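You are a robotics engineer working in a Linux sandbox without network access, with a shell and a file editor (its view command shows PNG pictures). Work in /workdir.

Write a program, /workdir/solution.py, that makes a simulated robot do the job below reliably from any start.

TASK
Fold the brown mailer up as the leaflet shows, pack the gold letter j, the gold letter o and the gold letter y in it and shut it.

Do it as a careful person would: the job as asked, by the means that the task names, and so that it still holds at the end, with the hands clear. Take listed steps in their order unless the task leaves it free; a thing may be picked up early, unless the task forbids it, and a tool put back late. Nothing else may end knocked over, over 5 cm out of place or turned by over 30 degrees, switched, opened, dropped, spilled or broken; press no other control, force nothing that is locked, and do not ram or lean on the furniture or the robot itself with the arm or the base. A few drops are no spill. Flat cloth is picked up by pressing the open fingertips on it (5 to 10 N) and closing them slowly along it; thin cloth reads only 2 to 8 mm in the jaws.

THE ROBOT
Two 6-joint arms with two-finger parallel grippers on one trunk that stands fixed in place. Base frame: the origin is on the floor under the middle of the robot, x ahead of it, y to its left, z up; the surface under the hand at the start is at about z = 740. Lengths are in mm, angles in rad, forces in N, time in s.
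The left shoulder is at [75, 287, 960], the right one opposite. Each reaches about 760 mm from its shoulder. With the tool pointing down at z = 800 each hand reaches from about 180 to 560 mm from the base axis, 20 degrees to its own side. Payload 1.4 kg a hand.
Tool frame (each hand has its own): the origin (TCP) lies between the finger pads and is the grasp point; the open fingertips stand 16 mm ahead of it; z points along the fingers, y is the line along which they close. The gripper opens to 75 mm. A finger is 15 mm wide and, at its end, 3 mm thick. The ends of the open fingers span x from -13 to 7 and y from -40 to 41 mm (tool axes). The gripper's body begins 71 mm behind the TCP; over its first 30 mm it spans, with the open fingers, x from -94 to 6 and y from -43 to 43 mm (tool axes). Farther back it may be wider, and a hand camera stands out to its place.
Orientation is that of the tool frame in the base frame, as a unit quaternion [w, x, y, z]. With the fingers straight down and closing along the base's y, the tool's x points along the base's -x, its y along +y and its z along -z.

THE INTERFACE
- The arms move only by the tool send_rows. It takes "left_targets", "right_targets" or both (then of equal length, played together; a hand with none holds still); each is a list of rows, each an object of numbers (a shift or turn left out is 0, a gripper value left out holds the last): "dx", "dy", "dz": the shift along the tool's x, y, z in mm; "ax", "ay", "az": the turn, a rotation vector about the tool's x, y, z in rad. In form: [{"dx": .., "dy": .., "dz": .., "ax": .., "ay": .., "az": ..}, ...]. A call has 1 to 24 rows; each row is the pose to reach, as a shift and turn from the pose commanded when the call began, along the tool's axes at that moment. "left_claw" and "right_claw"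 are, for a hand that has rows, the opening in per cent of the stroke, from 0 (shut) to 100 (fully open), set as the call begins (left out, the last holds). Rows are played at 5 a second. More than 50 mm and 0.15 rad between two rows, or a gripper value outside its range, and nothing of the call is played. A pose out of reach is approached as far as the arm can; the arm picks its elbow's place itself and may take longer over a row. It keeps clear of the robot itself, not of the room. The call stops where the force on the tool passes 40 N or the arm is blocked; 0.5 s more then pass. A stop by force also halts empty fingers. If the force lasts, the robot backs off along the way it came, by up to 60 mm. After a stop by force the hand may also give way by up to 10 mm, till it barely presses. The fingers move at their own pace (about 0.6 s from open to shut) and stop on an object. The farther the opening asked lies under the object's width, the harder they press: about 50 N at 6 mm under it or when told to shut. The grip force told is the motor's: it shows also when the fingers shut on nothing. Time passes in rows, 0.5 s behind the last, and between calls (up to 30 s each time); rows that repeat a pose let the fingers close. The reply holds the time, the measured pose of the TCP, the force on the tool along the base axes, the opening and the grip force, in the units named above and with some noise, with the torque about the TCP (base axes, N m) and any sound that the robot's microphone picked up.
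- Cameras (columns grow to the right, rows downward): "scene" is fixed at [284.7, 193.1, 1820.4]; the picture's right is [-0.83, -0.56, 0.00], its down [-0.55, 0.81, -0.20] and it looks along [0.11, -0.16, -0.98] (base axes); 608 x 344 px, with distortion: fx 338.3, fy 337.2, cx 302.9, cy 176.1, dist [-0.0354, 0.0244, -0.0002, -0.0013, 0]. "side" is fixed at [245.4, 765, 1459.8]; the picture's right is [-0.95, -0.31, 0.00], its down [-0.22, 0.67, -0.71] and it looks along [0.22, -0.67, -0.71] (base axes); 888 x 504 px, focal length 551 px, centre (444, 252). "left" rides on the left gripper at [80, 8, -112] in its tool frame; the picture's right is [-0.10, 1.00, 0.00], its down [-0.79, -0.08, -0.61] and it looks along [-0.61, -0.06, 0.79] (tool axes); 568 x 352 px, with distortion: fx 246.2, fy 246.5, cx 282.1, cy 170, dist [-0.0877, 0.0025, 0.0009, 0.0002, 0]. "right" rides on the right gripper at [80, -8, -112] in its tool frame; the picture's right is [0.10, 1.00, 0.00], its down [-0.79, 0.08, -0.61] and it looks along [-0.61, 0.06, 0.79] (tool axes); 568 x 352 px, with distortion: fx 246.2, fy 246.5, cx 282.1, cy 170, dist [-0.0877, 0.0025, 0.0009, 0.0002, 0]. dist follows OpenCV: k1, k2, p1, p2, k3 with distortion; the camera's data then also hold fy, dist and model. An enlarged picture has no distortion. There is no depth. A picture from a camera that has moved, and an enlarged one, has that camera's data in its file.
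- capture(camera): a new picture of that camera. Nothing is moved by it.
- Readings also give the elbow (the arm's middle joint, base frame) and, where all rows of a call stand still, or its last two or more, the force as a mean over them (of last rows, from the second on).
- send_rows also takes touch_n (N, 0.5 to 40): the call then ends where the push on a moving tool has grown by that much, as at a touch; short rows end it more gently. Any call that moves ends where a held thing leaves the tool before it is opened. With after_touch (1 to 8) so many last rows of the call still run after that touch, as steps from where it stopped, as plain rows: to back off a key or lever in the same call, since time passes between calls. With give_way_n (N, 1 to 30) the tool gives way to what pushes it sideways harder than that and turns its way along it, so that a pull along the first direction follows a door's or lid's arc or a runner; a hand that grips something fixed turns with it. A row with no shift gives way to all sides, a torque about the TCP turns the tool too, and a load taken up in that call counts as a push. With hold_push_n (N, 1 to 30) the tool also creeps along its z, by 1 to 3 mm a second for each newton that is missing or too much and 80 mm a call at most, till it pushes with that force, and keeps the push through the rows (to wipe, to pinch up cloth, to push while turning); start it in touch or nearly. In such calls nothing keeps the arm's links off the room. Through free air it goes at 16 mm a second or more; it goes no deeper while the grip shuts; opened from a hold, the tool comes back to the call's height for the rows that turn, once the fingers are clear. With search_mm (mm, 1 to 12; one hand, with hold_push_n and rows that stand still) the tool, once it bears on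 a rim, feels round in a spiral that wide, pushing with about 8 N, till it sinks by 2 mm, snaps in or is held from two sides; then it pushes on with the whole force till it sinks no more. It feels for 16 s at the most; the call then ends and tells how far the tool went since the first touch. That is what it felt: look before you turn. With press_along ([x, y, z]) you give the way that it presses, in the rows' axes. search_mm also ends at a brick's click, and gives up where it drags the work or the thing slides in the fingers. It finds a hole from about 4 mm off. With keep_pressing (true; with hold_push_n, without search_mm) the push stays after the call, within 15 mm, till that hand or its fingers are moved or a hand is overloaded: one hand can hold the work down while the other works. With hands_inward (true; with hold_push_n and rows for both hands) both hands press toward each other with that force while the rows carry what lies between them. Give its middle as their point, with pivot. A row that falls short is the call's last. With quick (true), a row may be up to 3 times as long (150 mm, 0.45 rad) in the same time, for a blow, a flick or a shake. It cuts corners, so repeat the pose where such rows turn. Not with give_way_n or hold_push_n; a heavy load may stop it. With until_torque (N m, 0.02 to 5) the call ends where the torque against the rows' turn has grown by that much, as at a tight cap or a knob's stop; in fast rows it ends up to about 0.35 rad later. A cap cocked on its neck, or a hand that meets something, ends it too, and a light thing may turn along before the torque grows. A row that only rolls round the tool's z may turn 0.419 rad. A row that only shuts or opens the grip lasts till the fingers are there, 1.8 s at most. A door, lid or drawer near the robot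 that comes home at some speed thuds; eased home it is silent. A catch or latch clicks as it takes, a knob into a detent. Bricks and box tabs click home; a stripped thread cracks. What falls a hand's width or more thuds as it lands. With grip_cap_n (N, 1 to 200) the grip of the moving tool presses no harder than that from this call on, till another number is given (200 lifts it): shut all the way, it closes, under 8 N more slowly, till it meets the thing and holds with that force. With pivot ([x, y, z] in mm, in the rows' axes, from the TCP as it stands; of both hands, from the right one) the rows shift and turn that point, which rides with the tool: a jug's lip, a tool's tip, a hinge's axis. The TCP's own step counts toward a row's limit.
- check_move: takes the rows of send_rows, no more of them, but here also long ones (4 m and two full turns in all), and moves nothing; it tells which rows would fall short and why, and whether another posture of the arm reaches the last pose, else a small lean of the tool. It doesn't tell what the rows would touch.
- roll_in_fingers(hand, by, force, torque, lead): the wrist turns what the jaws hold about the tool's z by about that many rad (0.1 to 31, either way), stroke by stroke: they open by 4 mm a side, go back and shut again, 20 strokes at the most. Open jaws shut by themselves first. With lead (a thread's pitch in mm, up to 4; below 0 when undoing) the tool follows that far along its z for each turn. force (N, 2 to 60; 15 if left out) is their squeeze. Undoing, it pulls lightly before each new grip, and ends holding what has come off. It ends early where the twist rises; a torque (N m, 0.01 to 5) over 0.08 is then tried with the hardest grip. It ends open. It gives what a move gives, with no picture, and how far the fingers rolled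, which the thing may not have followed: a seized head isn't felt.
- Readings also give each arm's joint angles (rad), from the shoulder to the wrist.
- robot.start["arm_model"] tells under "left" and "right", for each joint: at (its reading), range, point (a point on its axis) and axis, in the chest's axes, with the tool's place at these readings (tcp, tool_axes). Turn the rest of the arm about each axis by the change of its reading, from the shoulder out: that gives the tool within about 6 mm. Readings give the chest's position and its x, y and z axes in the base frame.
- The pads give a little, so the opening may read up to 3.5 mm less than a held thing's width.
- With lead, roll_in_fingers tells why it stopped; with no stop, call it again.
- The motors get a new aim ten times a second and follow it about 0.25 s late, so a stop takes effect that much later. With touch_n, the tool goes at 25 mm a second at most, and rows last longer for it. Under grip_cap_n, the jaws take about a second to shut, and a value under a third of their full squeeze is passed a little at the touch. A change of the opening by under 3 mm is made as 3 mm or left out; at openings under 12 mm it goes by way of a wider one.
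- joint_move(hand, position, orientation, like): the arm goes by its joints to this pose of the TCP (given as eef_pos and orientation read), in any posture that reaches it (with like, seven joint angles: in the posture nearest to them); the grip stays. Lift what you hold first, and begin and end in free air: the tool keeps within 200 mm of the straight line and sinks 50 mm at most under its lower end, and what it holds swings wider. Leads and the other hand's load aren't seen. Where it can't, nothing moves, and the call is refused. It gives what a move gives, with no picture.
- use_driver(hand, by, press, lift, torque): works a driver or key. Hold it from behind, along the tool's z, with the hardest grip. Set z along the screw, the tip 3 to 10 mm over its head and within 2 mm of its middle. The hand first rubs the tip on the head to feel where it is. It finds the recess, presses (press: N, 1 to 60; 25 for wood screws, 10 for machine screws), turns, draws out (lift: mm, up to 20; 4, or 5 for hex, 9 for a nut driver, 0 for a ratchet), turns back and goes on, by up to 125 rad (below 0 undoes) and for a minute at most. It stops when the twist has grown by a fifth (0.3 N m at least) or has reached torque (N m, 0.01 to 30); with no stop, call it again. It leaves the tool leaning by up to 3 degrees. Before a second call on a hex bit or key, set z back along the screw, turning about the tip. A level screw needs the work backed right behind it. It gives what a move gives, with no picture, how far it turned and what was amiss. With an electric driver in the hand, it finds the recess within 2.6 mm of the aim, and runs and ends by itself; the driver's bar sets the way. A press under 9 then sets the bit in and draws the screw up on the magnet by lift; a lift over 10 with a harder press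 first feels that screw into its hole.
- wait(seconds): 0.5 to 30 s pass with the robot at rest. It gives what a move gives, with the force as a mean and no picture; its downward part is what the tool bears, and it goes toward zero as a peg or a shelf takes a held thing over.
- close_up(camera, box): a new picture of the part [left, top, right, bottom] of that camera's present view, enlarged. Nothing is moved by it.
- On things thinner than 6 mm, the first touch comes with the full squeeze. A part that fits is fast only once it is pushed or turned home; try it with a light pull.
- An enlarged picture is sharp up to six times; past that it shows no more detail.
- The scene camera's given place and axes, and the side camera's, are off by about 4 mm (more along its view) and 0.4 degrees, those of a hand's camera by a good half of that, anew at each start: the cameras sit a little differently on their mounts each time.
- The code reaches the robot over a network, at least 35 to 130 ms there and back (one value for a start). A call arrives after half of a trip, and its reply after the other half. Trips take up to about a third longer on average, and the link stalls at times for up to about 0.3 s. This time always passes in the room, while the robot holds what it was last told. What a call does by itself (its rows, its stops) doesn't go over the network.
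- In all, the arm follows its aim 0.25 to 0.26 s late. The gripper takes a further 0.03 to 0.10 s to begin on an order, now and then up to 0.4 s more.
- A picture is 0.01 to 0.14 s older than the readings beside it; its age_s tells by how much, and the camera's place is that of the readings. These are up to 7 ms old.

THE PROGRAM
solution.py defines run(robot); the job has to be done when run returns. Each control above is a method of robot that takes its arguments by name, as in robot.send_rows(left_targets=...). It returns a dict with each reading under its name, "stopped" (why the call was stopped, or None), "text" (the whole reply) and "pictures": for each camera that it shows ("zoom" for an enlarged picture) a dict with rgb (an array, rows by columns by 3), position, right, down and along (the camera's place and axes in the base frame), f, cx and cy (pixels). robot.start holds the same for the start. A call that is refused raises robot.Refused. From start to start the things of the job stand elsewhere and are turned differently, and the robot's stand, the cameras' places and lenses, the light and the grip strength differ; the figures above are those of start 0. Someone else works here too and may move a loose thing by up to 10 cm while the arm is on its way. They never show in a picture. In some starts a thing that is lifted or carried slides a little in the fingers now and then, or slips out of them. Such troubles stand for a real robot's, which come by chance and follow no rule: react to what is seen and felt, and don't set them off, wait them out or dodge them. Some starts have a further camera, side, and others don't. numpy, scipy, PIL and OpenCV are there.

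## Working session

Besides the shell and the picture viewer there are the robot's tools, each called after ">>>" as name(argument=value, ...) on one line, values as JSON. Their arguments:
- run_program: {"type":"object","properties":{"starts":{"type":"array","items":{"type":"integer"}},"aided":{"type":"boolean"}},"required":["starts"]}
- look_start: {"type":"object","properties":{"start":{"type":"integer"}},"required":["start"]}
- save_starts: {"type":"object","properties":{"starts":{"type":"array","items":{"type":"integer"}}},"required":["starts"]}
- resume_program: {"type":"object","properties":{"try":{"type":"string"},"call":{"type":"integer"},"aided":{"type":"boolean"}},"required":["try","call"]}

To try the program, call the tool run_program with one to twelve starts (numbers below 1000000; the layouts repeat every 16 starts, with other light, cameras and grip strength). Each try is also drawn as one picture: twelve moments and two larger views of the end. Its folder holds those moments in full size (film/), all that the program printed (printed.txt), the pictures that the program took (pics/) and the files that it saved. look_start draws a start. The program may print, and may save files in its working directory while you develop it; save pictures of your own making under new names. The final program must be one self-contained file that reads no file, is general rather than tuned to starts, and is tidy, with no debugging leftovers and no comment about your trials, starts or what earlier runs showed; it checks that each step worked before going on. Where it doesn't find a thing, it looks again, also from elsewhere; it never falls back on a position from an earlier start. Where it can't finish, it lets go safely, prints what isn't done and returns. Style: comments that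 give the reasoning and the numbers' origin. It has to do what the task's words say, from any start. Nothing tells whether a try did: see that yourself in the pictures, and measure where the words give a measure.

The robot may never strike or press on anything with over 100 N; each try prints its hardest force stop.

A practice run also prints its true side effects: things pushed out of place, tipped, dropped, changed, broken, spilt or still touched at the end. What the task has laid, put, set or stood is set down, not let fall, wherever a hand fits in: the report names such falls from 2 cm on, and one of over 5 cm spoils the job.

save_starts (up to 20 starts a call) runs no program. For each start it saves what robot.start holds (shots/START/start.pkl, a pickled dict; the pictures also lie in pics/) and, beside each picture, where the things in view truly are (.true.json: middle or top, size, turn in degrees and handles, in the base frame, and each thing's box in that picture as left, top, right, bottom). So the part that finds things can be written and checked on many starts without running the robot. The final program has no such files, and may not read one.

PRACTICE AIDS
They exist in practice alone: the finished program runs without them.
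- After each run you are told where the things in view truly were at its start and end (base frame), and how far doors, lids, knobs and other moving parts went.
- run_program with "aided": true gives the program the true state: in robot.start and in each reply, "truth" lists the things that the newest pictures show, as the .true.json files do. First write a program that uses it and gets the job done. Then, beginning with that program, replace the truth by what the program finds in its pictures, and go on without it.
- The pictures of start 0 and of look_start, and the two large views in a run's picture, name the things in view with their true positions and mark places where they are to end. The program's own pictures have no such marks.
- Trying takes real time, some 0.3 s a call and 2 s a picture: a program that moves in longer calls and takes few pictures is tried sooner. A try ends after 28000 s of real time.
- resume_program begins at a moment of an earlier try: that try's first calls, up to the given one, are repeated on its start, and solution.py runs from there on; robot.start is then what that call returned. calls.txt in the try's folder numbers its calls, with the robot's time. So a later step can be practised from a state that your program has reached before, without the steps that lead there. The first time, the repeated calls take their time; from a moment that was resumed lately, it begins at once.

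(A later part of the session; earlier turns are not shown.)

```bash
cd /workdir/dev && cat k4_arm.py k6_work.py
```

```text
from k3_vision import *  # DEV

# --------------------------------------------------------------------------
# The hand's shape, from the stated sizes and from pictures of it.  A finger is
# a wedge: straight on the camera's side (+x) and slanted on the other.
# --------------------------------------------------------------------------

FINGERTIP = 16.0                       # ahead of the TCP
DOWN = np.diag([-1.0, 1.0, -1.0])      # fingers down, closing along y, camera toward the robot


def attitude(heading, lean=0.0, bank=0.0):
    """Tool axes from degrees: the heading of the fingers' slanted edge, the fingertips' lean
    toward that heading, and their lean to the left of it."""
    return rz(heading * DEG) @ rx(bank * DEG) @ ry(-lean * DEG) @ DOWN


def tip_at(point, axes, x=0.0, y=0.0):
    """The tool's pose that puts the fingertips' point (x, y in tool axes) at a place."""
    return pose(np.asarray(point, float) - axes @ [x, y, FINGERTIP], axes)


def backed_off(tool, distance):
    return tool @ pose([0, 0, -distance])


def hand_points(opening):
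    """Points on the hand's edges (tool axes): fingers, slide, motor, and the camera on its stick."""
    points = []
    for z in np.arange(FINGERTIP, -69, -8.4):
        thick = max(3 + 0.152 * (FINGERTIP - z), 6.5 - 0.44 * (z + 7))
        slanted = max(-6 - 1.24 * (FINGERTIP - z), -94)
        points += [[x, s * (opening / 2 + y), z]
                   for x in (slanted, slanted / 2, 7) for y in (0, thick) for s in (1, -1)]
    points += [[x, y, -76] for x in (-94, -44, 6) for y in (-45, 0, 45)]
    points += [[-44 + 32 * np.cos(a), 32 * np.sin(a), z] for a in np.arange(8) * np.pi / 4 for z in (-110, -160, -210)]
    points += [[x, y, z] for x in (20, 36, 53, 70, 86, 102) for y in (-20, 20) for z in (-105, -135)]
    return np.array(points)


def finger_parts(tool, opening):
    """Sets of points whose hulls cover the slide and each finger, with 2 mm to spare."""
    hand = hand_points(opening)
    _, y, z = hand.T
    return [apply(tool, np.r_[hand[part] + [0, 2, 2], hand[part] + [0, -2, 2]])
            for part in ((z < -55) & (z > -80), (y > 0) & (z > -70), (y < 0) & (z > -70))]


def arm_parts(side, read, tool, opening):
    """Sets of points whose hulls cover the links, the fingers with their slide, the motor, and the camera."""
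    ball = np.array([unit(v) for v in itertools.product((-1, 0, 1), repeat=3) if any(v)])
    joints = arm_points(side, inverse(side, read)[0])[0]
    hand = hand_points(opening)
    groups = (hand[:, 2] > -80, (hand[:, 2] < -70) & (hand[:, 0] < 10), hand[:, 0] > 10)
    return ([np.r_[a + 58 * ball, b + 58 * ball] for a, b in zip(joints, joints[1:] + [apply(tool, [-44, 0, -215])])]
            + [(apply(tool, hand[group])[:, None] + 10 * ball).reshape(-1, 3) for group in groups])


def beam_clearance(side, tool):
    """Distance to spare before the robot stops the hand at the beam that carries the arms (x < 140, z = 800 to 850).
    The four balls (centre and radius) are fitted to the answers of check_move."""
    balls = np.array([[85, 18 * side, -150, 53], [-6, -45, -49, 57], [-6, 45, -49, 57], [-55, 13 * side, -59, 113]])
    at = apply(tool, balls[:, :3])
    return (np.hypot(np.maximum(at[:, 0] - 140, 0), np.maximum(np.abs(at[:, 2] - 825) - 25, 0)) - balls[:, 3]).min()


def wrist_clearance(one, other):
    """Distance to spare before the robot stops the two wrists, which check_move keeps 135 mm apart."""
    axis = [[-46, 0, z] for z in (-160, -178, -195)]
    return np.linalg.norm(apply(one, axis)[:, None] - apply(other, axis), axis=2).min() - 135


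# --------------------------------------------------------------------------
# Where a hand truly is.  The motors' readings are off by an offset in each
# joint, a shift and tilt of the arm's root and some sag under the hand's
# weight; the camera also sits a little off on its mount.  The spreads cover
# the stated 2 to 6 degrees; the means are the arm's sag as its camera shows it.
# --------------------------------------------------------------------------

ERROR_MEAN = np.r_[np.zeros(10), -0.015, 0.006, 0.011, 0.010, np.zeros(6)]
ERROR_SPREAD = np.r_[0.012, 0.012, 0.03, 0.06, 0.03, 0.04,      # joint offsets
                     15, 5, 4, 0.008, 0.008,                    # the root's shift, and its tilt about x and y
                     0.005, 0.005, 0.005,                       # sag of elbow and wrist, in rad per N m
                     2.5, 2.5, 2.5, 0.004, 0.004, 0.004]        # the camera's mount
STIFFNESS = np.array([85.0, 85.0, 80.0, 12.0, 12.0, 11.0])      # N m per rad: the joints' give against felt force


def sag_torques(side, q):
    """Gravity's torque (N m) on elbow, wrist pitch and wrist yaw, from rough link masses in kg."""
    points, tool = arm_points(side, q)
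    pitch_axis = rz(q[0])[:, 1]
    yaw_axis = rz(q[0]) @ ry(q[1] + q[2] + q[3])[:, 0]
    masses = [((points[1] + points[2]) / 2, 0.85), ((points[2] + points[3]) / 2, 0.46),
              (apply(tool, [-44, 0, -131]), 0.35), (apply(tool, [-40, 0, -95]), 0.55)]
    return np.array([sum(-9.81e-3 * kg * (axis[0] * (at - joint)[1] - axis[1] * (at - joint)[0])
                         for at, kg in masses[k:])
                     for k, (axis, joint) in enumerate(zip((pitch_axis, pitch_axis, yaw_axis), points[1:]))])


def true_tool(side, errors, read):
    """The tool's true pose for a pose as it is read."""
    q = inverse(side, read)[0]
    bent = q + errors[:6]
    bent[2:5] += errors[11:14] * sag_torques(side, q)
    root = pose(arm_root(side))
    return root @ twist(np.r_[errors[6:11], 0]) @ inv(root) @ forward(side, bent) @ inv(forward(side, q)) @ read


def pressed(side, tool, force, point):
    """The pose to command so that the soft arm, held at tool, pushes with force at point.  Each joint is led
    by its torque over its stiffness, so the hand neither drifts nor tilts under the load."""
    q = inverse(side, tool)[0]
    here = forward(side, q)
    local = apply(inv(here), point)
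    torques = np.array([(apply(forward(side, q + 1e-5 * step), local) - point) @ force / 1e-2 for step in np.eye(6)])
    give = torques / STIFFNESS
    lead = untwist(inv(here) @ forward(side, q + give))
    # An arm that is about 100 mm or 0.3 rad short of its command counts as blocked: at long reach press less.
    give /= max(1, np.linalg.norm(lead[:3]) / 88, np.linalg.norm(lead[3:]) / 0.26)
    return forward(side, q + give) @ inv(here) @ tool


class Arm:
    """One arm's readings, its last command, and the errors that turn either into a true pose."""

    def __init__(self, hand, first_reply):
        self.hand, self.side = hand, 1 if hand == "left" else -1
        self.errors = ERROR_MEAN.copy()
        self.sightings = []
        self.adrift = True                 # whether the commanded pose is known only roughly
        self.take(first_reply)
        self.command = self.read.copy()
        self.mount = inv(self.read) @ camera_pose(first_reply["pictures"][hand])

    def take(self, reply):
        self.read = pose(reply[self.hand + "_eef_pos"], from_quaternion(reply[self.hand + "_orientation"]))
        self.force = np.array(reply[self.hand + "_wrist_force"], float)  # DEV
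        self.width = reply[self.hand + "_width"]

    @property
    def tool(self):
        return true_tool(self.side, self.errors, self.read)

    @property
    def aim(self):
        return true_tool(self.side, self.errors, self.command)

    def reading_for(self, tool):
        """The inverse of true_tool.  The errors change slowly with the pose, so a few corrections do."""
        read = tool
        for _ in range(4):
            read = twist(untwist(tool @ inv(true_tool(self.side, self.errors, read)) @ read))
        return read

    def margin(self, tool):
        """Room to the nearest limit: of a joint in rad, or of the beam in units of 150 mm."""
        read = self.reading_for(tool)
        return min(inverse(self.side, read)[1], beam_clearance(self.side, read) / 150)

    def swing_path(self, here, there):
        """Poses after here up to there, evenly spaced in the joints, so that none is out of range."""
        first, last = (inverse(self.side, self.reading_for(tool))[0] for tool in (here, there))
        shares = np.linspace(0, 1, int(np.abs(last - first).max() / 0.25) + 2)[1:-1]
        reads = [forward(self.side, first + share * (last - first)) for share in shares]
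        return [true_tool(self.side, self.errors, read) for read in reads] + [there]

    def camera(self, picture, errors=None):
        """True pose of the hand's camera when it took the picture."""
        errors = self.errors if errors is None else errors
        return true_tool(self.side, errors, camera_pose(picture) @ inv(self.mount)) @ self.mount @ twist(errors[14:])

    def add_sighting(self, photo, box, fit):
        """Refit the errors to all views of the mailer so far.  It lies at box; the photo shows it as in fit."""
        scatter = np.diag([0.55, 0.55, 0.45, 0.0015, 0.0015, 0.0015]) ** 2      # play in the joints
        weight = np.linalg.cholesky(np.linalg.inv(np.linalg.inv(fit.information) + scatter)).T
        self.sightings.append((photo.picture, box, inv(fit.box) @ photo.camera, weight))

        def misfit(x):
            errors = ERROR_MEAN + x * ERROR_SPREAD
            return np.concatenate([x] + [weight @ untwist(seen @ inv(self.camera(picture, errors)) @ box)
                                         for picture, box, seen, weight in self.sightings])

        so_far = (self.errors - ERROR_MEAN) / ERROR_SPREAD
        found = least_squares(misfit, so_far, loss="soft_l1", f_scale=2.5, max_nfev=6)
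        self.errors = ERROR_MEAN + found.x * ERROR_SPREAD


# --------------------------------------------------------------------------
# The calls that move the arms.
# --------------------------------------------------------------------------

class Unfinished(Exception):
    """A step did not work and cannot be made good."""


class Setback(Exception):
    """A step went wrong, but may be done again."""


def expect(condition, trouble):
    if not condition:
        raise Setback(trouble)


def spaced(poses, speed):
    """Rows after the first pose, five a second, at speed (mm/s; 1 rad counts as 160 mm)
    and just inside a row's limits of 50 mm and 0.15 rad."""
    rows = []
    for last, goal in zip(poses, poses[1:]):
        step = untwist(inv(last) @ goal)
        count = int(np.ceil(max(1, np.linalg.norm(step[:3]) / min(speed / 5, 47),
                                np.linalg.norm(step[3:]) / min(speed / 800, 0.14))))
        rows += [between(last, goal, (k + 1) / count) for k in range(count)]
    return rows


class Hands:
    """Moves both arms through true poses; keeps the commanded poses that rows count from."""

    def __init__(self, robot):
        self.robot = robot
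        self.left, self.right = Arm("left", robot.start), Arm("right", robot.start)
        self.clicks = self.stops = 0

    def other(self, arm):
        return self.right if arm is self.left else self.left

    def take(self, reply):
        """Note a reply.  Any stop sets the commands of both arms back to about where they are."""
        self.left.take(reply)
        self.right.take(reply)
        self.reply = reply  # DEV
        self.clicks += str(reply.get("heard", "")).count("click")
        if reply["stopped"]:
            for arm in (self.left, self.right):
                arm.command, arm.adrift = arm.read, True
        return reply

    def jump(self, arm, tool):
        """By the joints.  Afterwards the commanded pose is known exactly, whatever it was before."""
        read = arm.reading_for(tool)
        try:
            reply = self.robot.joint_move(hand=arm.hand, position=read[:3, 3].tolist(),
                                          orientation=to_quaternion(read[:3, :3]))
        except self.robot.Refused as refusal:
            raise Setback(f"the {arm.hand} arm cannot get there: {refusal}") from refusal
        arm.command, arm.adrift = read, False
        self.take(reply)

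    def play(self, arm, rows, **options):
        """One call.  Gives the number of rows that are done with."""
        steps = [untwist(inv(arm.command) @ row).tolist() for row in rows]
        options[arm.hand + "_targets"] = [dict(zip(("dx", "dy", "dz", "ax", "ay", "az"), step)) for step in steps]
        poses, arm.command = [arm.command] + rows, rows[-1]
        reply = self.take(self.robot.send_rows(**options))
        if reply["stopped"]:
            # Card often slips from fingers that only guide it; a grip that matters is checked by its width.
            if "left the tool" not in reply["stopped"]:
                self.stops += 1
            return int(re.search(r"stopped in row (\d+)", reply["text"]).group(1)) - 1
        short = re.search(r"row (\d+): [^;]*; short by ([\d.]+) mm and ([\d.]+) rad", reply["text"])
        if not short:
            return len(rows)
        # A row that falls short ends the call, somewhere on the way to that row.
        row, missing = int(short[1]), float(short[2]) + 100 * float(short[3])
        arm.command = between(poses[row], poses[row - 1], min(missing / (gap(poses[row], poses[row - 1]) + 1e-6), 1))
        arm.adrift = True
        if missing > 22:      # less is no more than the lead of a light press
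            raise Setback(f"a pose was out of the {arm.hand} arm's reach")
        return row

    def move(self, arm, tools, speed, jaws=None, rest=0, **options):
        """Through true poses at speed (mm/s), with the jaws' opening in mm and so many still rows at the end."""
        rows = [arm.reading_for(tool) for tool in spaced([arm.aim] + tools + tools[-1:] * rest, speed)]
        if jaws is not None:
            options[arm.hand + "_claw"] = float(np.clip(jaws / 0.75, 0, 100))
        other, stops = self.other(arm), self.stops
        while rows:
            push = other.command
            rows[:1] = spaced([arm.command, rows[0]], np.inf if self.stops == stops else 40)
            rows = rows[self.play(arm, rows[:24], **options):]
            # A stop slackens both arms: the other one takes up its push again.
            if other.command is not push and gap(push, other.read, 0) > 10:
                self.play(other, spaced([other.command, push], 150))
            # One stop may be the jolt of a first touch, and the move goes on slowly.  A second one is an obstacle.
            expect(self.stops < stops + 2, f"the {arm.hand} hand is blocked")

from k5_letters import *  # DEV

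# --------------------------------------------------------------------------
# Motions of the hands, given in the mailer's frame.
# --------------------------------------------------------------------------

FULL_GRIP = 200        # the value that lifts a cap on the grip; under a cap, empty jaws move slowly


def parking_place(arm):
    """Beside the table, where the scene camera sees past the arm."""
    return pose([170, 540 * arm.side, 1000], attitude(50 * arm.side))


class Moving:
    """Knows where the mailer is and how it is folded, and moves the hands round it."""

    def __init__(self, robot):
        self.robot, self.hands = robot, Hands(robot)
        self.left, self.right = self.hands.left, self.hands.right
        self.box = station(400, 50, 0)     # the middle of the table, round which the mailer is first sought
        self.angles = {}                   # of the creases that have been folded
        self.note = lambda *a, **k: None  # DEV

    def go(self, arm, tools, speed=100.0, jaws=None, **options):
        """In straight lines through one pose or a list of them."""
        tools = tools if isinstance(tools, list) else [tools]
        self.hands.move(arm, [self.box @ tool for tool in tools], speed, jaws, **options)

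    def where(self, arm):
        return inv(self.box) @ arm.tool

    def aimed(self, arm):
        return inv(self.box) @ arm.aim

    def bearing(self, arm, tool, newtons, point=None, sideways=(0, 0, 0)):
        """The pose to command so that the hand stays at tool and bears down with that force, at a point or else
        at the fingertips.  sideways is a further force, as a share of that one."""
        tool = self.box @ tool
        point = apply(tool, [0, 0, FINGERTIP]) if point is None else apply(self.box, point)
        force = newtons * self.box[:3, :3] @ (np.array([0, 0, -1]) + sideways)
        return inv(self.box) @ pressed(arm.side, tool, force, point)

    def follow(self, arm, steps, speed=50.0, slack=np.zeros(3)):
        """steps: (tool, force on the work, its point, jaws).  The joints' friction and the card's stiffness are known
        only roughly, so most of what the hand falls short by is added to the next step, up to 14 mm: a few newtons."""
        for tool, force, point, jaws in steps:
            command = self.bearing(arm, tool, 1, point, force + np.array([0, 0, 1]))
            self.go(arm, shifted(command, slack), speed, jaws, rest=1)
            slack = np.clip(slack + 0.8 * (tool[:3, 3] - self.where(arm)[:3, 3]), -14, 14)
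            if jaws: self.note("follow %s" % slack.round(), "box", "lid", "tuck")  # DEV
        return slack

    def reach(self, arm, tools, speed=90):
        """Through poses in free air, closer than the joints' friction allows at one go."""
        return self.follow(arm, [(tool, np.zeros(3), None, None) for tool in tools], speed)

    def choose(self, arm, choices, plan, enough=0.15):
        """The first choice whose planned poses all leave the arm enough room, or else the one that leaves most."""
        other = self.hands.other(arm).aim
        best = (-np.inf, None)
        for choice in choices:
            room = min(min(arm.margin(self.box @ tool), wrist_clearance(self.box @ tool, other) / 150)
                       for tool in plan(choice))
            best = max(best, (room, choice), key=lambda entry: entry[0])
            if room > enough:
                break
        return best[1]

    def clearance(self, arm, tool, opening, load):
        """Distance from the hand at tool, with the points of its load, to raised panels, other hand and table."""
        other = self.hands.other(arm)
        points = apply(tool, np.r_[hand_points(opening), load])
        to_hand = cKDTree(apply(self.where(other), hand_points(other.width))).query(points)[0].min() - 6
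        return min(card_clearance(points, self.angles), to_hand, points[:, 2].min(),
                   wrist_clearance(tool, self.where(other)) + 10)

    def travel(self, arm, tool, jaws=None, load=np.zeros((0, 3)), speed=220):
        """Through free air, by the first of some ways round that keeps the hand 15 mm off everything,
        or, near the ends, no closer than it is there.  The jaws shut on leaving, or open on arrival."""
        here = self.aimed(arm)
        ends = [(end[:3, 3], self.clearance(arm, end, arm.width, load) - 3) for end in (here, tool)]

        def spare(place):
            wanted = min(15, *(room + 0.15 * np.linalg.norm(place[:3, 3] - at) for at, room in ends))
            return self.clearance(arm, place, arm.width, load) - wanted

        # Either end may be left upward, toward the arm's own side or toward the robot; short detours come first.
        detours = [(0, 0, 0), (0, 0, 40), (0, 80, 0), (0, 0, 90), (0, 100, 50), (-60, 0, 50), (0, 190, 0),
                   (-60, 130, 60), (0, 0, 150), (0, 190, 90), (-60, 260, 40)]
        offsets = [np.multiply(detour, [1, arm.side, 1]) for detour in detours]
        ways = []
        for i, k in sorted(itertools.product(range(len(offsets)), repeat=2), key=sum):
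            stops = [self.box @ t for t in (here, shifted(here, offsets[i]), shifted(tool, offsets[k]), tool)]
            if min(arm.margin(stop) for stop in stops[1:3]) < min(0.03, arm.margin(stops[0]), arm.margin(stops[3])):
                continue
            path = stops[:2] + arm.swing_path(*stops[1:3]) + stops[3:]
            on_the_way = [between(a, b, share) for a, b in zip(path, path[1:])
                          for share in np.linspace(0, 1, int(gap(a, b, 0) / 14) + 2)[1:]]
            ways.append((min(spare(inv(self.box) @ place) for place in on_the_way), path))
            if ways[-1][0] >= 0:
                break
        _, path = max(ways, key=lambda way: way[0])
        self.note("travel", room=_, a=ends[0][1], b=ends[1][1], tried=len(ways))  # DEV
        shutting = jaws is not None and jaws < arm.width
        self.hands.move(arm, path[1:], speed, **({"jaws": jaws, "grip_cap_n": FULL_GRIP} if shutting else {}))
        if arm.adrift:
            self.hands.jump(arm, path[-1])
        if jaws is not None and not shutting:
            self.go(arm, tool, jaws=jaws, grip_cap_n=FULL_GRIP)

    def park(self, *arms):
        for arm in arms:
            if gap(arm.aim, parking_place(arm)) > 40:
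                self.travel(arm, inv(self.box) @ parking_place(arm))

    def lift_off(self, arm, height=90):
        """Straight up.  Where that is beyond the wrist's travel, the fingers lean away from the shoulder."""
        here = self.where(arm)
        goal, axis = up(here, height), unit(np.cross(here[:3, 3] - apply(inv(self.box), arm_root(arm.side)), [0, 0, 1]))

        def plan(lean):
            return [hinge(goal[:3, 3], axis, lean * DEG) @ goal]

        self.go(arm, [up(here, 4)] + plan(self.choose(arm, (0, 6, 12, 18, 26, 34), plan, 0.03)), 150)

    def retreat(self):
        """Ease every push, let go, and rise over the flaps, which may spring up to 160 mm, before going aside.
        The first 30 mm go slowly: walls that spring open at once would tip the mailer over."""
        for arm in (self.left, self.right):
            if gap(arm.aim, parking_place(arm)) > 40:
                with contextlib.suppress(Setback):
                    self.go(arm, self.where(arm), 60)
                    self.go(arm, self.where(arm), jaws=arm.width + 20 * (arm.width > 1), grip_cap_n=FULL_GRIP, rest=2)
                    self.go(arm, up(self.where(arm), 30), 20)
                    self.lift_off(arm, max(200 - self.where(arm)[2, 3], 50))
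        for arm in (self.left, self.right):
            try:
                self.park(arm)
            except Setback:
                self.hands.jump(arm, parking_place(arm))
```

```bash
cd /workdir/dev && cat k5_letters.py k7_look.py
```

```text
from k4_arm import *  # DEV

# --------------------------------------------------------------------------
# The letters: soft, flat prisms whose strokes have round ends.  Their centre
# lines were measured on enlarged pictures; a letter's frame is on its underside.
# --------------------------------------------------------------------------

LETTER_THICK, STROKE = 16.0, 7.7       # STROKE is half a stroke's width


def centre_line(corners):
    return np.concatenate([np.linspace(a, b, int(np.hypot(*np.subtract(a, b)) / 1.2) + 2)
                           for a, b in zip(corners, corners[1:])])


LETTERS = {                            # in the order in which they are packed
    "j": centre_line([(14.3, 20.8), (14.3, -8), (12, -15), (7, -19.5), (0, -20.8), (-7, -19.5), (-12, -15),
                      (-14.3, -9)]),
    "o": centre_line([(14.8 * np.cos(a), 20.8 * np.sin(a)) for a in np.linspace(0, 2 * np.pi, 25)]),
    "y": centre_line([(0, -20.8), (0, -0.5), (14.8, 20.8), (0, -0.5), (-14.8, 20.8)]),
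}
PAD = np.array([-3.5, 0, 8.5])         # middle of the part of a finger that meets a letter (tool axes)

# frame is where the pads hold the letter, take the tool as it closes on it; both are in the letter's frame.
Grip = collections.namedtuple("Grip", "cost arm frame width lean take")


class Letter:
    def __init__(self, name, line, place, score=0.0):
        self.name, self.line, self.place, self.score = name, line, place, score

    def points(self, place=None):
        """Its centre line, at its own or at another place."""
        return apply(self.place if place is None else place, np.pad(self.line[::3], ((0, 0), (0, 1))))


def search_letter(photo, guess, radius, turn):
    """Where, within radius and turn (degrees) of the guess, gold best fills the letter's shape and leaves a border
    of 5 mm free; that reaches 36 mm from its middle.  A perfect match scores 1.
    Only what is gold from underside to top is the letter's footprint."""
    def search(place, radius, step, turns):
        grid = level_grid(place[:3, 3], radius + 36, step)
        gold = np.min([sample(photo.gold, photo.pixels(grid + [0, 0, z])) for z in (0, 8, LETTER_THICK)], 0)
        for heading in heading_of(place) + turns:
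            off = cKDTree(guess.line).query((level_grid(0, 36, step) @ rz(heading * DEG))[..., :2])[0] - STROKE
            shape = np.clip(-off / step, -1, 1) * (off < 5)
            scores = cv2.matchTemplate(gold.astype(np.float32), shape.astype(np.float32), cv2.TM_CCORR)
            _, score, _, cell = cv2.minMaxLoc(scores)
            at = place[:3, 3] + [*(np.array(cell) - len(scores) // 2) * step, 0]
            yield Letter(guess.name, guess.line, pose(at, rz(heading * DEG)), score / shape[shape > 0].sum())

    rough = max(search(guess.place, radius, 2, np.arange(-turn, turn + 1, 12)), key=lambda letter: letter.score)
    return max(search(rough.place, 4, 0.75, np.arange(-10, 11, 2)), key=lambda letter: letter.score)


def read_letters(views, radius, least):
    """The letters that score over least near some spots.  views: (photo, spot).  The best matches take their
    places first, since a j also fits much of an o.  A j may lie on its face."""
    shapes = [*LETTERS.items(), ("j", LETTERS["j"] * [-1, 1])]
    matches = [search_letter(photo, Letter(name, line, pose(spot)), radius, 180)
               for photo, spot in views for name, line in shapes]
    found = {}
    for letter in sorted(matches, key=lambda letter: -letter.score):
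        if letter.score > least and all(gap(letter.place, other.place, 0) > 20 for other in found.values()):
            found.setdefault(letter.name, letter)
    return found


# Grips and places are ranked by a cost.  One unit is a small drawback, such as 30 degrees more of lean or 4 mm
# less of room; four units are a way that is taken only for want of a better one.

def letter_grips(letter):
    """(cost, frame, width) of grips from outside; the jaws close along the frame's y.
    A grip is good if the pads, 20 mm long at that height, meet square faces, also when they are 4 mm off."""
    grips = []
    for turn in range(0, 180, 15):
        along, across = (letter.line @ rz(turn * DEG)[:2, :2]).T

        def contacts(at):
            past_pad = np.maximum(np.abs(along - at) - 10, 0)
            bulge = np.where(past_pad < STROKE, np.sqrt(np.abs(STROKE ** 2 - past_pad ** 2)), -np.inf)
            low, high = np.argmin(across - bulge), np.argmax(across + bulge)
            return across[low] - bulge[low], across[high] + bulge[high], max(past_pad[[low, high]]) / STROKE

        found = []
        for at in np.arange(along.min() + 2, along.max() - 1, 2.0):
            low, high, slant = np.array([contacts(at + off) for off in (0, -4, 4)]).T
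            if slant[0] < 0.3 and slant.max() < 0.6 and np.ptp(high - low) < 5:
                width = high[0] - low[0]
                frame = pose(matrix=rz(turn * DEG)) @ pose([at, (low[0] + high[0]) / 2, 0])
                found.append((2 * slant.mean() + abs(at) / 60 + max(width - 45, 0) / 25, frame, width))
        for narrow in (True, False):
            grips += sorted((g for g in found if (g[2] < 30) == narrow), key=lambda g: g[0])[:1]
    # Held across two strokes, a soft j or y gives way and turns in the fingers.
    narrowest = min(width for _, _, width in grips)
    return [(cost + 4 * (width > 1.18 * narrowest), frame, width) for cost, frame, width in grips]


def wall_clearance(points):
    """Least distance of points (mailer's frame; last but one axis) to the open box.
    The slabs are its front, its sides, its back with lid and tuck, and the wings."""
    points = np.abs(points) * [0, 1, 0] + points * [1, 0, 1]
    slabs = (([-63, 0, 0], [-60, 100, 78]), ([-63, 90, 0], [63, 100, 78]), ([60, 0, 0], [63, 90, 266]),
             ([60, 0, 78], [63, WING_END, 192]))
    return np.min([np.linalg.norm(np.maximum(np.maximum(low - points, points - high), 0), axis=-1).min(-1)
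                   for low, high in slabs], 0)


def gap_to(points, others):
    """Least level distance from points (last but one axis) to the strokes of other letters."""
    if not others:
        return np.full(points.shape[:-2], 50.0)
    distance = cKDTree(np.concatenate(others)[:, :2]).query(points[..., :2])[0]
    return distance.min(-1) - STROKE


def pad_at(frame, lean):
    """The tool's pose with the pads on a letter, 2 mm above half its height so that the tips clear the ground."""
    axes = attitude(0, lean)
    return frame @ pose([0, 0, LETTER_THICK / 2 + 2] - axes @ PAD, axes)


def pick_choices(arm, letter, box, others):
    """The grips with which the arm can take a letter from 95 mm back, best first.  It may come at a single stroke
    15 degrees askew: the closing jaws turn that square.  Past a lean of 46 degrees the camera would touch the table."""
    choices = []
    for (cost, frame, width), flip in itertools.product(letter_grips(letter), (0, np.pi)):
        frame, points = frame @ pose(matrix=rz(flip)), hand_points(min(width + 22, 75))
        for lean in (5, 15, 25, 33, 40, 46):
            for skew in (0, 15, -15) if width < 18 else (0,):
                take = pad_at(frame @ pose(matrix=rz(skew * DEG)), lean)
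                tool = letter.place @ take
                if inverse(arm.side, tool)[1] < 0:
                    continue
                room, placed = min(arm.margin(t) for t in (tool, backed_off(tool, 95))), apply(tool, points)
                free = min(gap_to(placed[placed[:, 2] < letter.place[2, 3] + LETTER_THICK + 3], others),
                           *(wall_clearance(apply(inv(box) @ backed_off(tool, d), points)) - 6 for d in (0, 50, 95)))
                if room > 0.02 and free > 2:
                    extra = abs(skew) / 20 + abs(lean - 25) / 30 + max(0.15 - room, 0) * 10 + max(8 - free, 0) / 4
                    choices.append(Grip(cost + extra, arm, frame, width, lean, take))
                    break
    return sorted(choices, key=lambda grip: grip.cost)


def place_choice(letter, grip, box, slot, packed):
    """(cost, tool, the letter's pose) in the mailer's frame for setting a held letter down near v = slot.
    It should stay 15 mm off the walls, where wings and tuck come down, and 8 mm off the other letters; the middle
    one lies farther back than those, which makes room.  The hand should stay 14 mm off the card; as the fingers
    are thick at their roots, near a side wall they have to lean toward it."""
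    _, arm, frame, width, lean, _ = grip
    spots = np.array([(u, v, CARD) for u in range(-36, 37, 6) for v in slot + np.arange(-32, 33, 4)])
    points = hand_points(width + 10)
    outline = np.concatenate([letter.points(pose(STROKE * rz(a)[:, 0])) for a in np.arange(6) * np.pi / 3])
    held = apply(inv(pad_at(frame, lean)), outline)
    best = (np.inf, None, None)
    for heading in range(-105, 106, 15):
        lying = pose(matrix=rz(heading * DEG)) @ inv(frame)
        strokes = letter.points(lying) + spots[:, None]
        inside = np.min([strokes[..., 0] + 60, 66 - strokes[..., 0], 90 - np.abs(strokes[..., 1])], 0).min(1) - STROKE
        cost = (np.maximum(15 - inside, 0) / 2 + np.maximum(8 - gap_to(strokes, packed) + STROKE, 0) / 3
                + (((lying[:2, 3] + spots[:, :2] - [-10 if slot else 26, slot]) / [20, 7]) ** 2).sum(1))
        good = np.argsort(cost)[:50]
        for tilt, bank in itertools.product((0, -8, 8, -16, 16), (0, 9, 17, 25) if slot else (0, -9, 9)):
            axes = attitude(heading, lean + tilt, bank * np.sign(slot + 1))
            tool = pose(-axes @ PAD, axes)
            lowest = apply(tool, held)[:, 2].argmin()      # let go, the letter settles about this point
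            tool[:2, 3] += (apply(lying, outline[lowest]) - apply(tool, held[lowest]))[:2]
            tool[2, 3] -= apply(tool, np.r_[held, points[:12]])[:, 2].min()
            slanted = (tilt ** 2 + bank ** 2) / 20 ** 2
            if cost[good[0]] + slanted > best[0] or inverse(arm.side, box @ shifted(tool, [0, slot, 0]))[1] < -0.2:
                continue
            hand = apply(tool, points) + spots[good, None]
            low = hand[:, hand[0, :, 2] < CARD + LETTER_THICK + 3]
            total = (cost[good] + slanted + np.maximum(14 - wall_clearance(hand), 0) ** 2 / 16
                     + np.maximum(6 - gap_to(low, packed), 0) / 2)
            for k in np.argsort(total)[:8]:
                if total[k] >= best[0]:
                    break
                there = shifted(tool, spots[good[k]])
                room = min(inverse(arm.side, box @ up(there, z))[1] for z in (0, 100))
                price = total[k] + max(0.2 - room, 0) * 12
                if room > 0.08 and price < best[0]:
                    best = (price, there, shifted(lying, spots[good[k]]))
    return best


def way_clear(letter):
    """The shift that brings a packed letter 7 mm clear of where the tuck (u = -47) and the wings (v = 80) sweep."""
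    u, v, _ = letter.points().T
    return np.array([max(STROKE - 40 - u.min(), 0), max(STROKE - 73 - v.min(), 0) - max(STROKE - 73 + v.max(), 0), 0])


def stroke_choices(arm, letter, box, packed, opening):
    """(room, tool) in the mailer's frame for grips on a single stroke of a packed letter.
    The soft letters may be brushed, so they count as 8 mm farther off than the card."""
    line, points = letter.points(), hand_points(opening)
    for (a, b), flip, lean, bank in itertools.product(zip(line, line[2:]), (0, 180), (10, 20, 30), (0, -12, 12)):
        axes = attitude(np.degrees(np.arctan2(*(b - a)[1::-1])) + flip, lean, bank)
        tool = pose((a + b) / 2 + [0, 0, LETTER_THICK / 2 + 4] - axes @ PAD, axes)
        hand = apply(tool, points)
        if all(inverse(arm.side, box @ up(tool, z))[1] > 0.12 for z in (0, 100)):
            yield min(gap_to(hand[hand[:, 2] < CARD + 12], packed) + 8, wall_clearance(hand)) - abs(bank) / 30, tool

from k6_work import *  # DEV

# --------------------------------------------------------------------------
# Looking.  A good fit meets over 0.9 of the mailer's outline; brown furniture
# behind it or a panel at another angle takes 0.1 to 0.3 off that.  A letter in
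# plain view scores over 0.8, one that is half hidden or tilted about 0.6.
# --------------------------------------------------------------------------

BOARD = TABLE + 9      # top of the board that the letters lie on


def better(fit, bolder):
    """A flap's end can stand in for the mailer's, so a fit that departs further from what was expected
    counts only where it meets clearly more of the outline."""
    return bolder if bolder.share > fit.share + 0.05 else fit


class Looking(Moving):
    """Keeps track of the mailer with the scene camera, and uses the hands' cameras from nearby."""

    def __init__(self, robot):
        super().__init__(robot)
        self.scene_error = np.eye(4)       # from the scene camera's stated pose to its fitted one
        self.casts = {name: colour_cast(robot.start["pictures"][name], name != "scene")
                      for name in ("scene", "left", "right")}
        self.locked = set()                # panels that the tabs hold at right angles

    def scene_photo(self, points=None):
        """The whole scene, or the part with these points enlarged, with a border of 14 pixels."""
        if points is None:
            picture = self.robot.capture(camera="scene")["pictures"]["scene"]
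        else:
            whole = self.robot.start["pictures"]["scene"]
            at = Photo(whole, self.scene_error @ camera_pose(whole), self.casts["scene"]).pixels(points)
            size = np.array(whole["rgb"].shape[1::-1])
            box = np.r_[np.clip(at.min(0) - 14, 0, size - 28), np.clip(at.max(0) + 14, 28, size)]
            picture = self.robot.close_up(camera="scene", box=box.tolist())["pictures"]["zoom"]
        photo = Photo(picture, self.scene_error @ camera_pose(picture), self.casts["scene"])
        for arm in (self.left, self.right):
            photo.hide(arm_parts(arm.side, arm.read, arm.tool, arm.width))
        return photo

    def hand_photo(self, arm):
        self.hands.take(self.robot.wait(seconds=0.5))      # pictures are up to 0.14 s older than their pose
        picture = self.robot.capture(camera=arm.hand)["pictures"][arm.hand]
        photo = Photo(picture, arm.camera(picture), self.casts[arm.hand])
        photo.hide(finger_parts(arm.tool, arm.width))
        return photo

    def overviews(self):
        """Photos of the table with the arms parked: the scene camera's, and if need be each hand's from above."""
        self.park(self.left, self.right)
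        yield self.scene_photo()
        for arm in (self.right, self.left):
            self.travel(arm, inv(self.box) @ pose([300, 200 * arm.side, 1010], attitude(0, 14)), jaws=75)
            photo = self.hand_photo(arm)
            self.park(arm)
            yield photo

    def fit_mailer(self, box, names=(), spreads=(ON_TABLE,)):
        """Fit to a close-up of the place box.  The named panels may be at any angle.
        The other folded ones have 6 degrees of play, or 1.5 once they are locked; a raised lid has 3."""
        angles = dict(self.angles)
        states = (angles, {**angles, **dict.fromkeys(names, 0)})
        photo = self.scene_photo(np.concatenate([faces[0] for state in states for faces in edge_points(box, state)]))

        def fit(box):
            play = dict.fromkeys(("lid", "tuck", ("wing", 1), ("wing", -1)), 3) if angles.get("back", 0) > 45 else {}
            play.update({name: 1.5 if name in self.locked else 6 for name in angles})
            best = Fit(photo, box, angles, spreads[0], play)
            for spread in spreads[1:] * int(best.share < 0.96):
                best = better(best, Fit(photo, box, angles, spread, play))
            return best

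        if names:
            box = fit(box).box
            for name in names + names[:-1]:      # twice round, since one panel may hide another
                angles[name] = panel_angle(photo, box, angles, name, range(0, 105, 4))
        return fit(box)

    def find_mailer(self, names=(), spread=ON_TABLE, turns=range(-44, 45, 4)):
        """Seek it all over the table, with one camera after the other."""
        for photo in self.overviews():
            fit = self.fit_mailer(search_mailer(photo, self.box, self.angles, 300, turns), names, [spread])
            if fit.share > 0.7:
                return fit
        raise Unfinished("the mailer cannot be made out")

    def settle(self, fit):
        """Take the fitted place as the mailer's.  Gives how far that is from where it was thought to be."""
        before, self.box = self.box, station(*fit.box[:2, 3], heading_of(fit.box))
        self.note("look", fit=fit, before=before)  # DEV
        return gap(before, self.box)

    def with_walls(self, names):
        walls = ("back", "front", ("outer", 1), ("outer", -1))
        return names + tuple(name for name in walls if name in self.angles and name not in names)

    def look(self, *names):
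        """Follow the mailer, and the named panels, with the hands where they are.  Gives how far it has moved.
        Panels are asked for only while a hand holds the mailer."""
        fit = self.fit_mailer(self.box, names, [IN_PLACE] if names else [IN_PLACE, ON_TABLE])
        if fit.share < 0.8:      # a wall or flap may stand otherwise than was thought
            fit = better(fit, self.fit_mailer(self.box, self.with_walls(names), [IN_PLACE]))
        if fit.share < 0.8:      # or someone may have moved the mailer, by up to 100 mm
            elsewhere = search_mailer(self.scene_photo(), self.box, self.angles, 130, range(-44, 45, 4))
            fit = better(fit, self.fit_mailer(elsewhere, names))
        expect(fit.share > 0.55, "the mailer does not look as it should")
        self.angles.update({name: fit.angles[name] for name in names})
        return self.settle(fit)

    def survey(self, *names):
        """With the arms out of the way, measure the mailer's place and the angles of the named panels."""
        self.park(self.right, self.left)
        fit = self.fit_mailer(self.box, names)
        if fit.share < 0.75:
            fit = self.find_mailer(self.with_walls(names))
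        self.settle(fit)
        self.angles.update({name: fit.angles[name] for name in names})
        self.note("survey", *names)  # DEV

    def approach(self, arm, tool, jaws=None):
        """To a pose near the mailer, which may have been shifted meanwhile.
        Past 30 mm, the step's plan may no longer be in reach."""
        self.travel(arm, tool, jaws)
        shift = self.look()
        expect(shift <= 30, "the mailer has been moved")
        if shift > 4:
            self.go(arm, tool)

    def calibration_views(self, arm):
        """Seven poses that show much of the blank from 265 mm, and differ as widely as can be in the joints.
        The camera's line of sight is taken 20 degrees off the fingers, where they do not hide it."""
        photo = self.hand_photo(arm)
        edges = np.concatenate([faces[1] for faces in edge_points(self.box, {})])
        views = []
        for heading, lean, bank, u, v in itertools.product((-70, -45, -20, 5, 25), (-15, 0, 15, 30), (-15, 0, 15),
                                                           (0, 50, 100, 150), (-50, 30, 110, 190)):
            axes = attitude(heading * arm.side, lean, bank * arm.side)
            eye = apply(self.box, [u, v * arm.side, 0]) - 265 * axes @ [-0.35, 0, 0.94]
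            tool = pose(eye - axes @ arm.mount[:3, 3], axes)
            # Nearer to the robot than x = 200, the beam that carries the arms hides the blank's front.
            # The 85 mm of height leave room for the errors that are not yet known.
            if eye[0] > 200 and tool[2, 3] > TABLE + 85 and arm.margin(tool) > 0.12:
                photo.camera = tool @ arm.mount
                seen = sample(photo.clear, photo.pixels(edges)).mean()
                views += [(seen, inverse(arm.side, tool)[0], tool)] * int(seen > 0.2)
        views = sorted(views, key=lambda view: -view[0])[:max(len(views) * 2 // 3, 12)]
        chosen = views[:1]
        while 0 < len(chosen) < 7:
            chosen.append(max(views, key=lambda view: min(np.linalg.norm(view[1] - other[1]) for other in chosen)))
        return [view[2] for view in chosen]

    def calibrate(self, arm):
        """Fit the arm's errors to its camera's views of the flat blank.  Gives whether that worked: it takes
        five views, whose 30 numbers outweigh the 20 errors, and a blank that has lain still."""
        arm.sightings = []
        for tool in self.calibration_views(arm):
            with contextlib.suppress(Setback):      # a view from short of the pose serves as well
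                self.travel(arm, inv(self.box) @ tool)
            photo = self.hand_photo(arm)
            guesses = (self.box, search_mailer(photo, self.box, {}, 60, range(-12, 13, 3)))
            fit = max((Fit(photo, guess, {}, IN_HAND) for guess in guesses), key=lambda fit: fit.share)
            self.note("sighting", fit=fit, arm=arm)  # DEV
            if fit.share * fit.points > 55 and fit.share > 0.8:
                arm.add_sighting(photo, self.box, fit)
        before = self.box
        self.survey()
        return len(arm.sightings) >= 5 and gap(before, self.box) < 3

    def seen_angles(self, arm, tool, names, most):
        """The angles of the named panels, up to most degrees, by the hand's camera from tool."""
        self.travel(arm, tool, jaws=75)
        photo = self.hand_photo(arm)
        self.park(arm)
        angles = dict(self.angles)
        for name in names:
            angles[name] = panel_angle(photo, self.box, angles, name, range(0, most + 1, 2))
        fit = Fit(photo, self.box, angles, NEAR_HAND, {"lid": 3, "tuck": 3, **dict.fromkeys(names, 6)})
        self.note("angles %s %s %.2f %d" % ([angles[n] for n in names], [round(fit.angles[n]) for n in names], fit.share, fit.points), "lid", "tuck", *names)  # DEV
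        return {name: fit.angles[name] for name in names}

    def find_letters(self, names):
        """The letters outside the mailer; looks from elsewhere till all of names are among them."""
        grid = level_grid(np.array([450, -50, BOARD + 12]), 480, 3)      # all that the arms can reach
        in_box = (np.abs(apply(inv(self.box), grid)[..., :2]) < [WALL_U + 5, SIDE_V + 5]).all(2)
        on_table = ~in_box & (np.abs(grid[..., 0] - 450) < 330)
        for by_hand, photo in enumerate(self.overviews()):
            gold = (sample(photo.gold, photo.pixels(grid)) > 0.5) & on_table
            _, labels, stats, _ = cv2.connectedComponentsWithStats(cv2.dilate(gold.astype(np.uint8), np.ones((3, 3))))
            areas = stats[:, cv2.CC_STAT_AREA] * 9      # a letter with its margin covers 1500 to 3000 square mm
            spots = [np.r_[grid[labels == k].mean(0)[:2], BOARD] for k in np.argsort(np.abs(areas - 2200))[:5]
                     if 700 < areas[k] < 9000]
            views = [(photo if by_hand else self.scene_photo(level_grid(spot, 45, 45).reshape(-1, 3)), spot)
                     for spot in spots]
            found = read_letters(views, 40, 0.7)
            # A letter may have been moved off the board.  That is half as bright as the table, a shadow two thirds.
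            grey, clear = (sample(layer, photo.pixels(grid)) for layer in (photo.grey, photo.clear))
            for letter in found.values():
                dark = grey < 0.62 * np.percentile(grey[on_table & (clear > 0.9)], 60)
                around = (np.abs(np.linalg.norm(grid - letter.place[:3, 3], axis=2) - 40) < 6) & (clear > 0.9)
                letter.place[2, 3] = TABLE if around.any() and dark[around].mean() <= 0.1 else BOARD
                self.note("dark %.2f" % dark[around].mean())  # DEV
            self.note("letters", found=found)  # DEV
            if all(name in found for name in names):
                break
        return found

    def see_letter(self, arm, letter):
        """Its place by the hand's camera, which leaves out most of the arm's errors."""
        seen = search_letter(self.hand_photo(arm), letter, 24, 24)
        self.note("seen", found={"b": seen}, arm=arm)  # DEV
        return seen

    def look_inside(self):
        """The letters on the mailer's floor.  The camera is over the left wall, 290 mm up, and sees past all four."""
        self.park(self.right)
        self.approach(self.left, pose([-12, -10, 178], attitude(-90, -10)), jaws=75)
        photo = self.hand_photo(self.left)
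        found = read_letters([(photo, apply(self.box, [0, v, CARD])) for v in (-50, 0, 50)], 36, 0.55)
        self.note("inside", found=found)  # DEV
        self.park(self.left)
        return found
```

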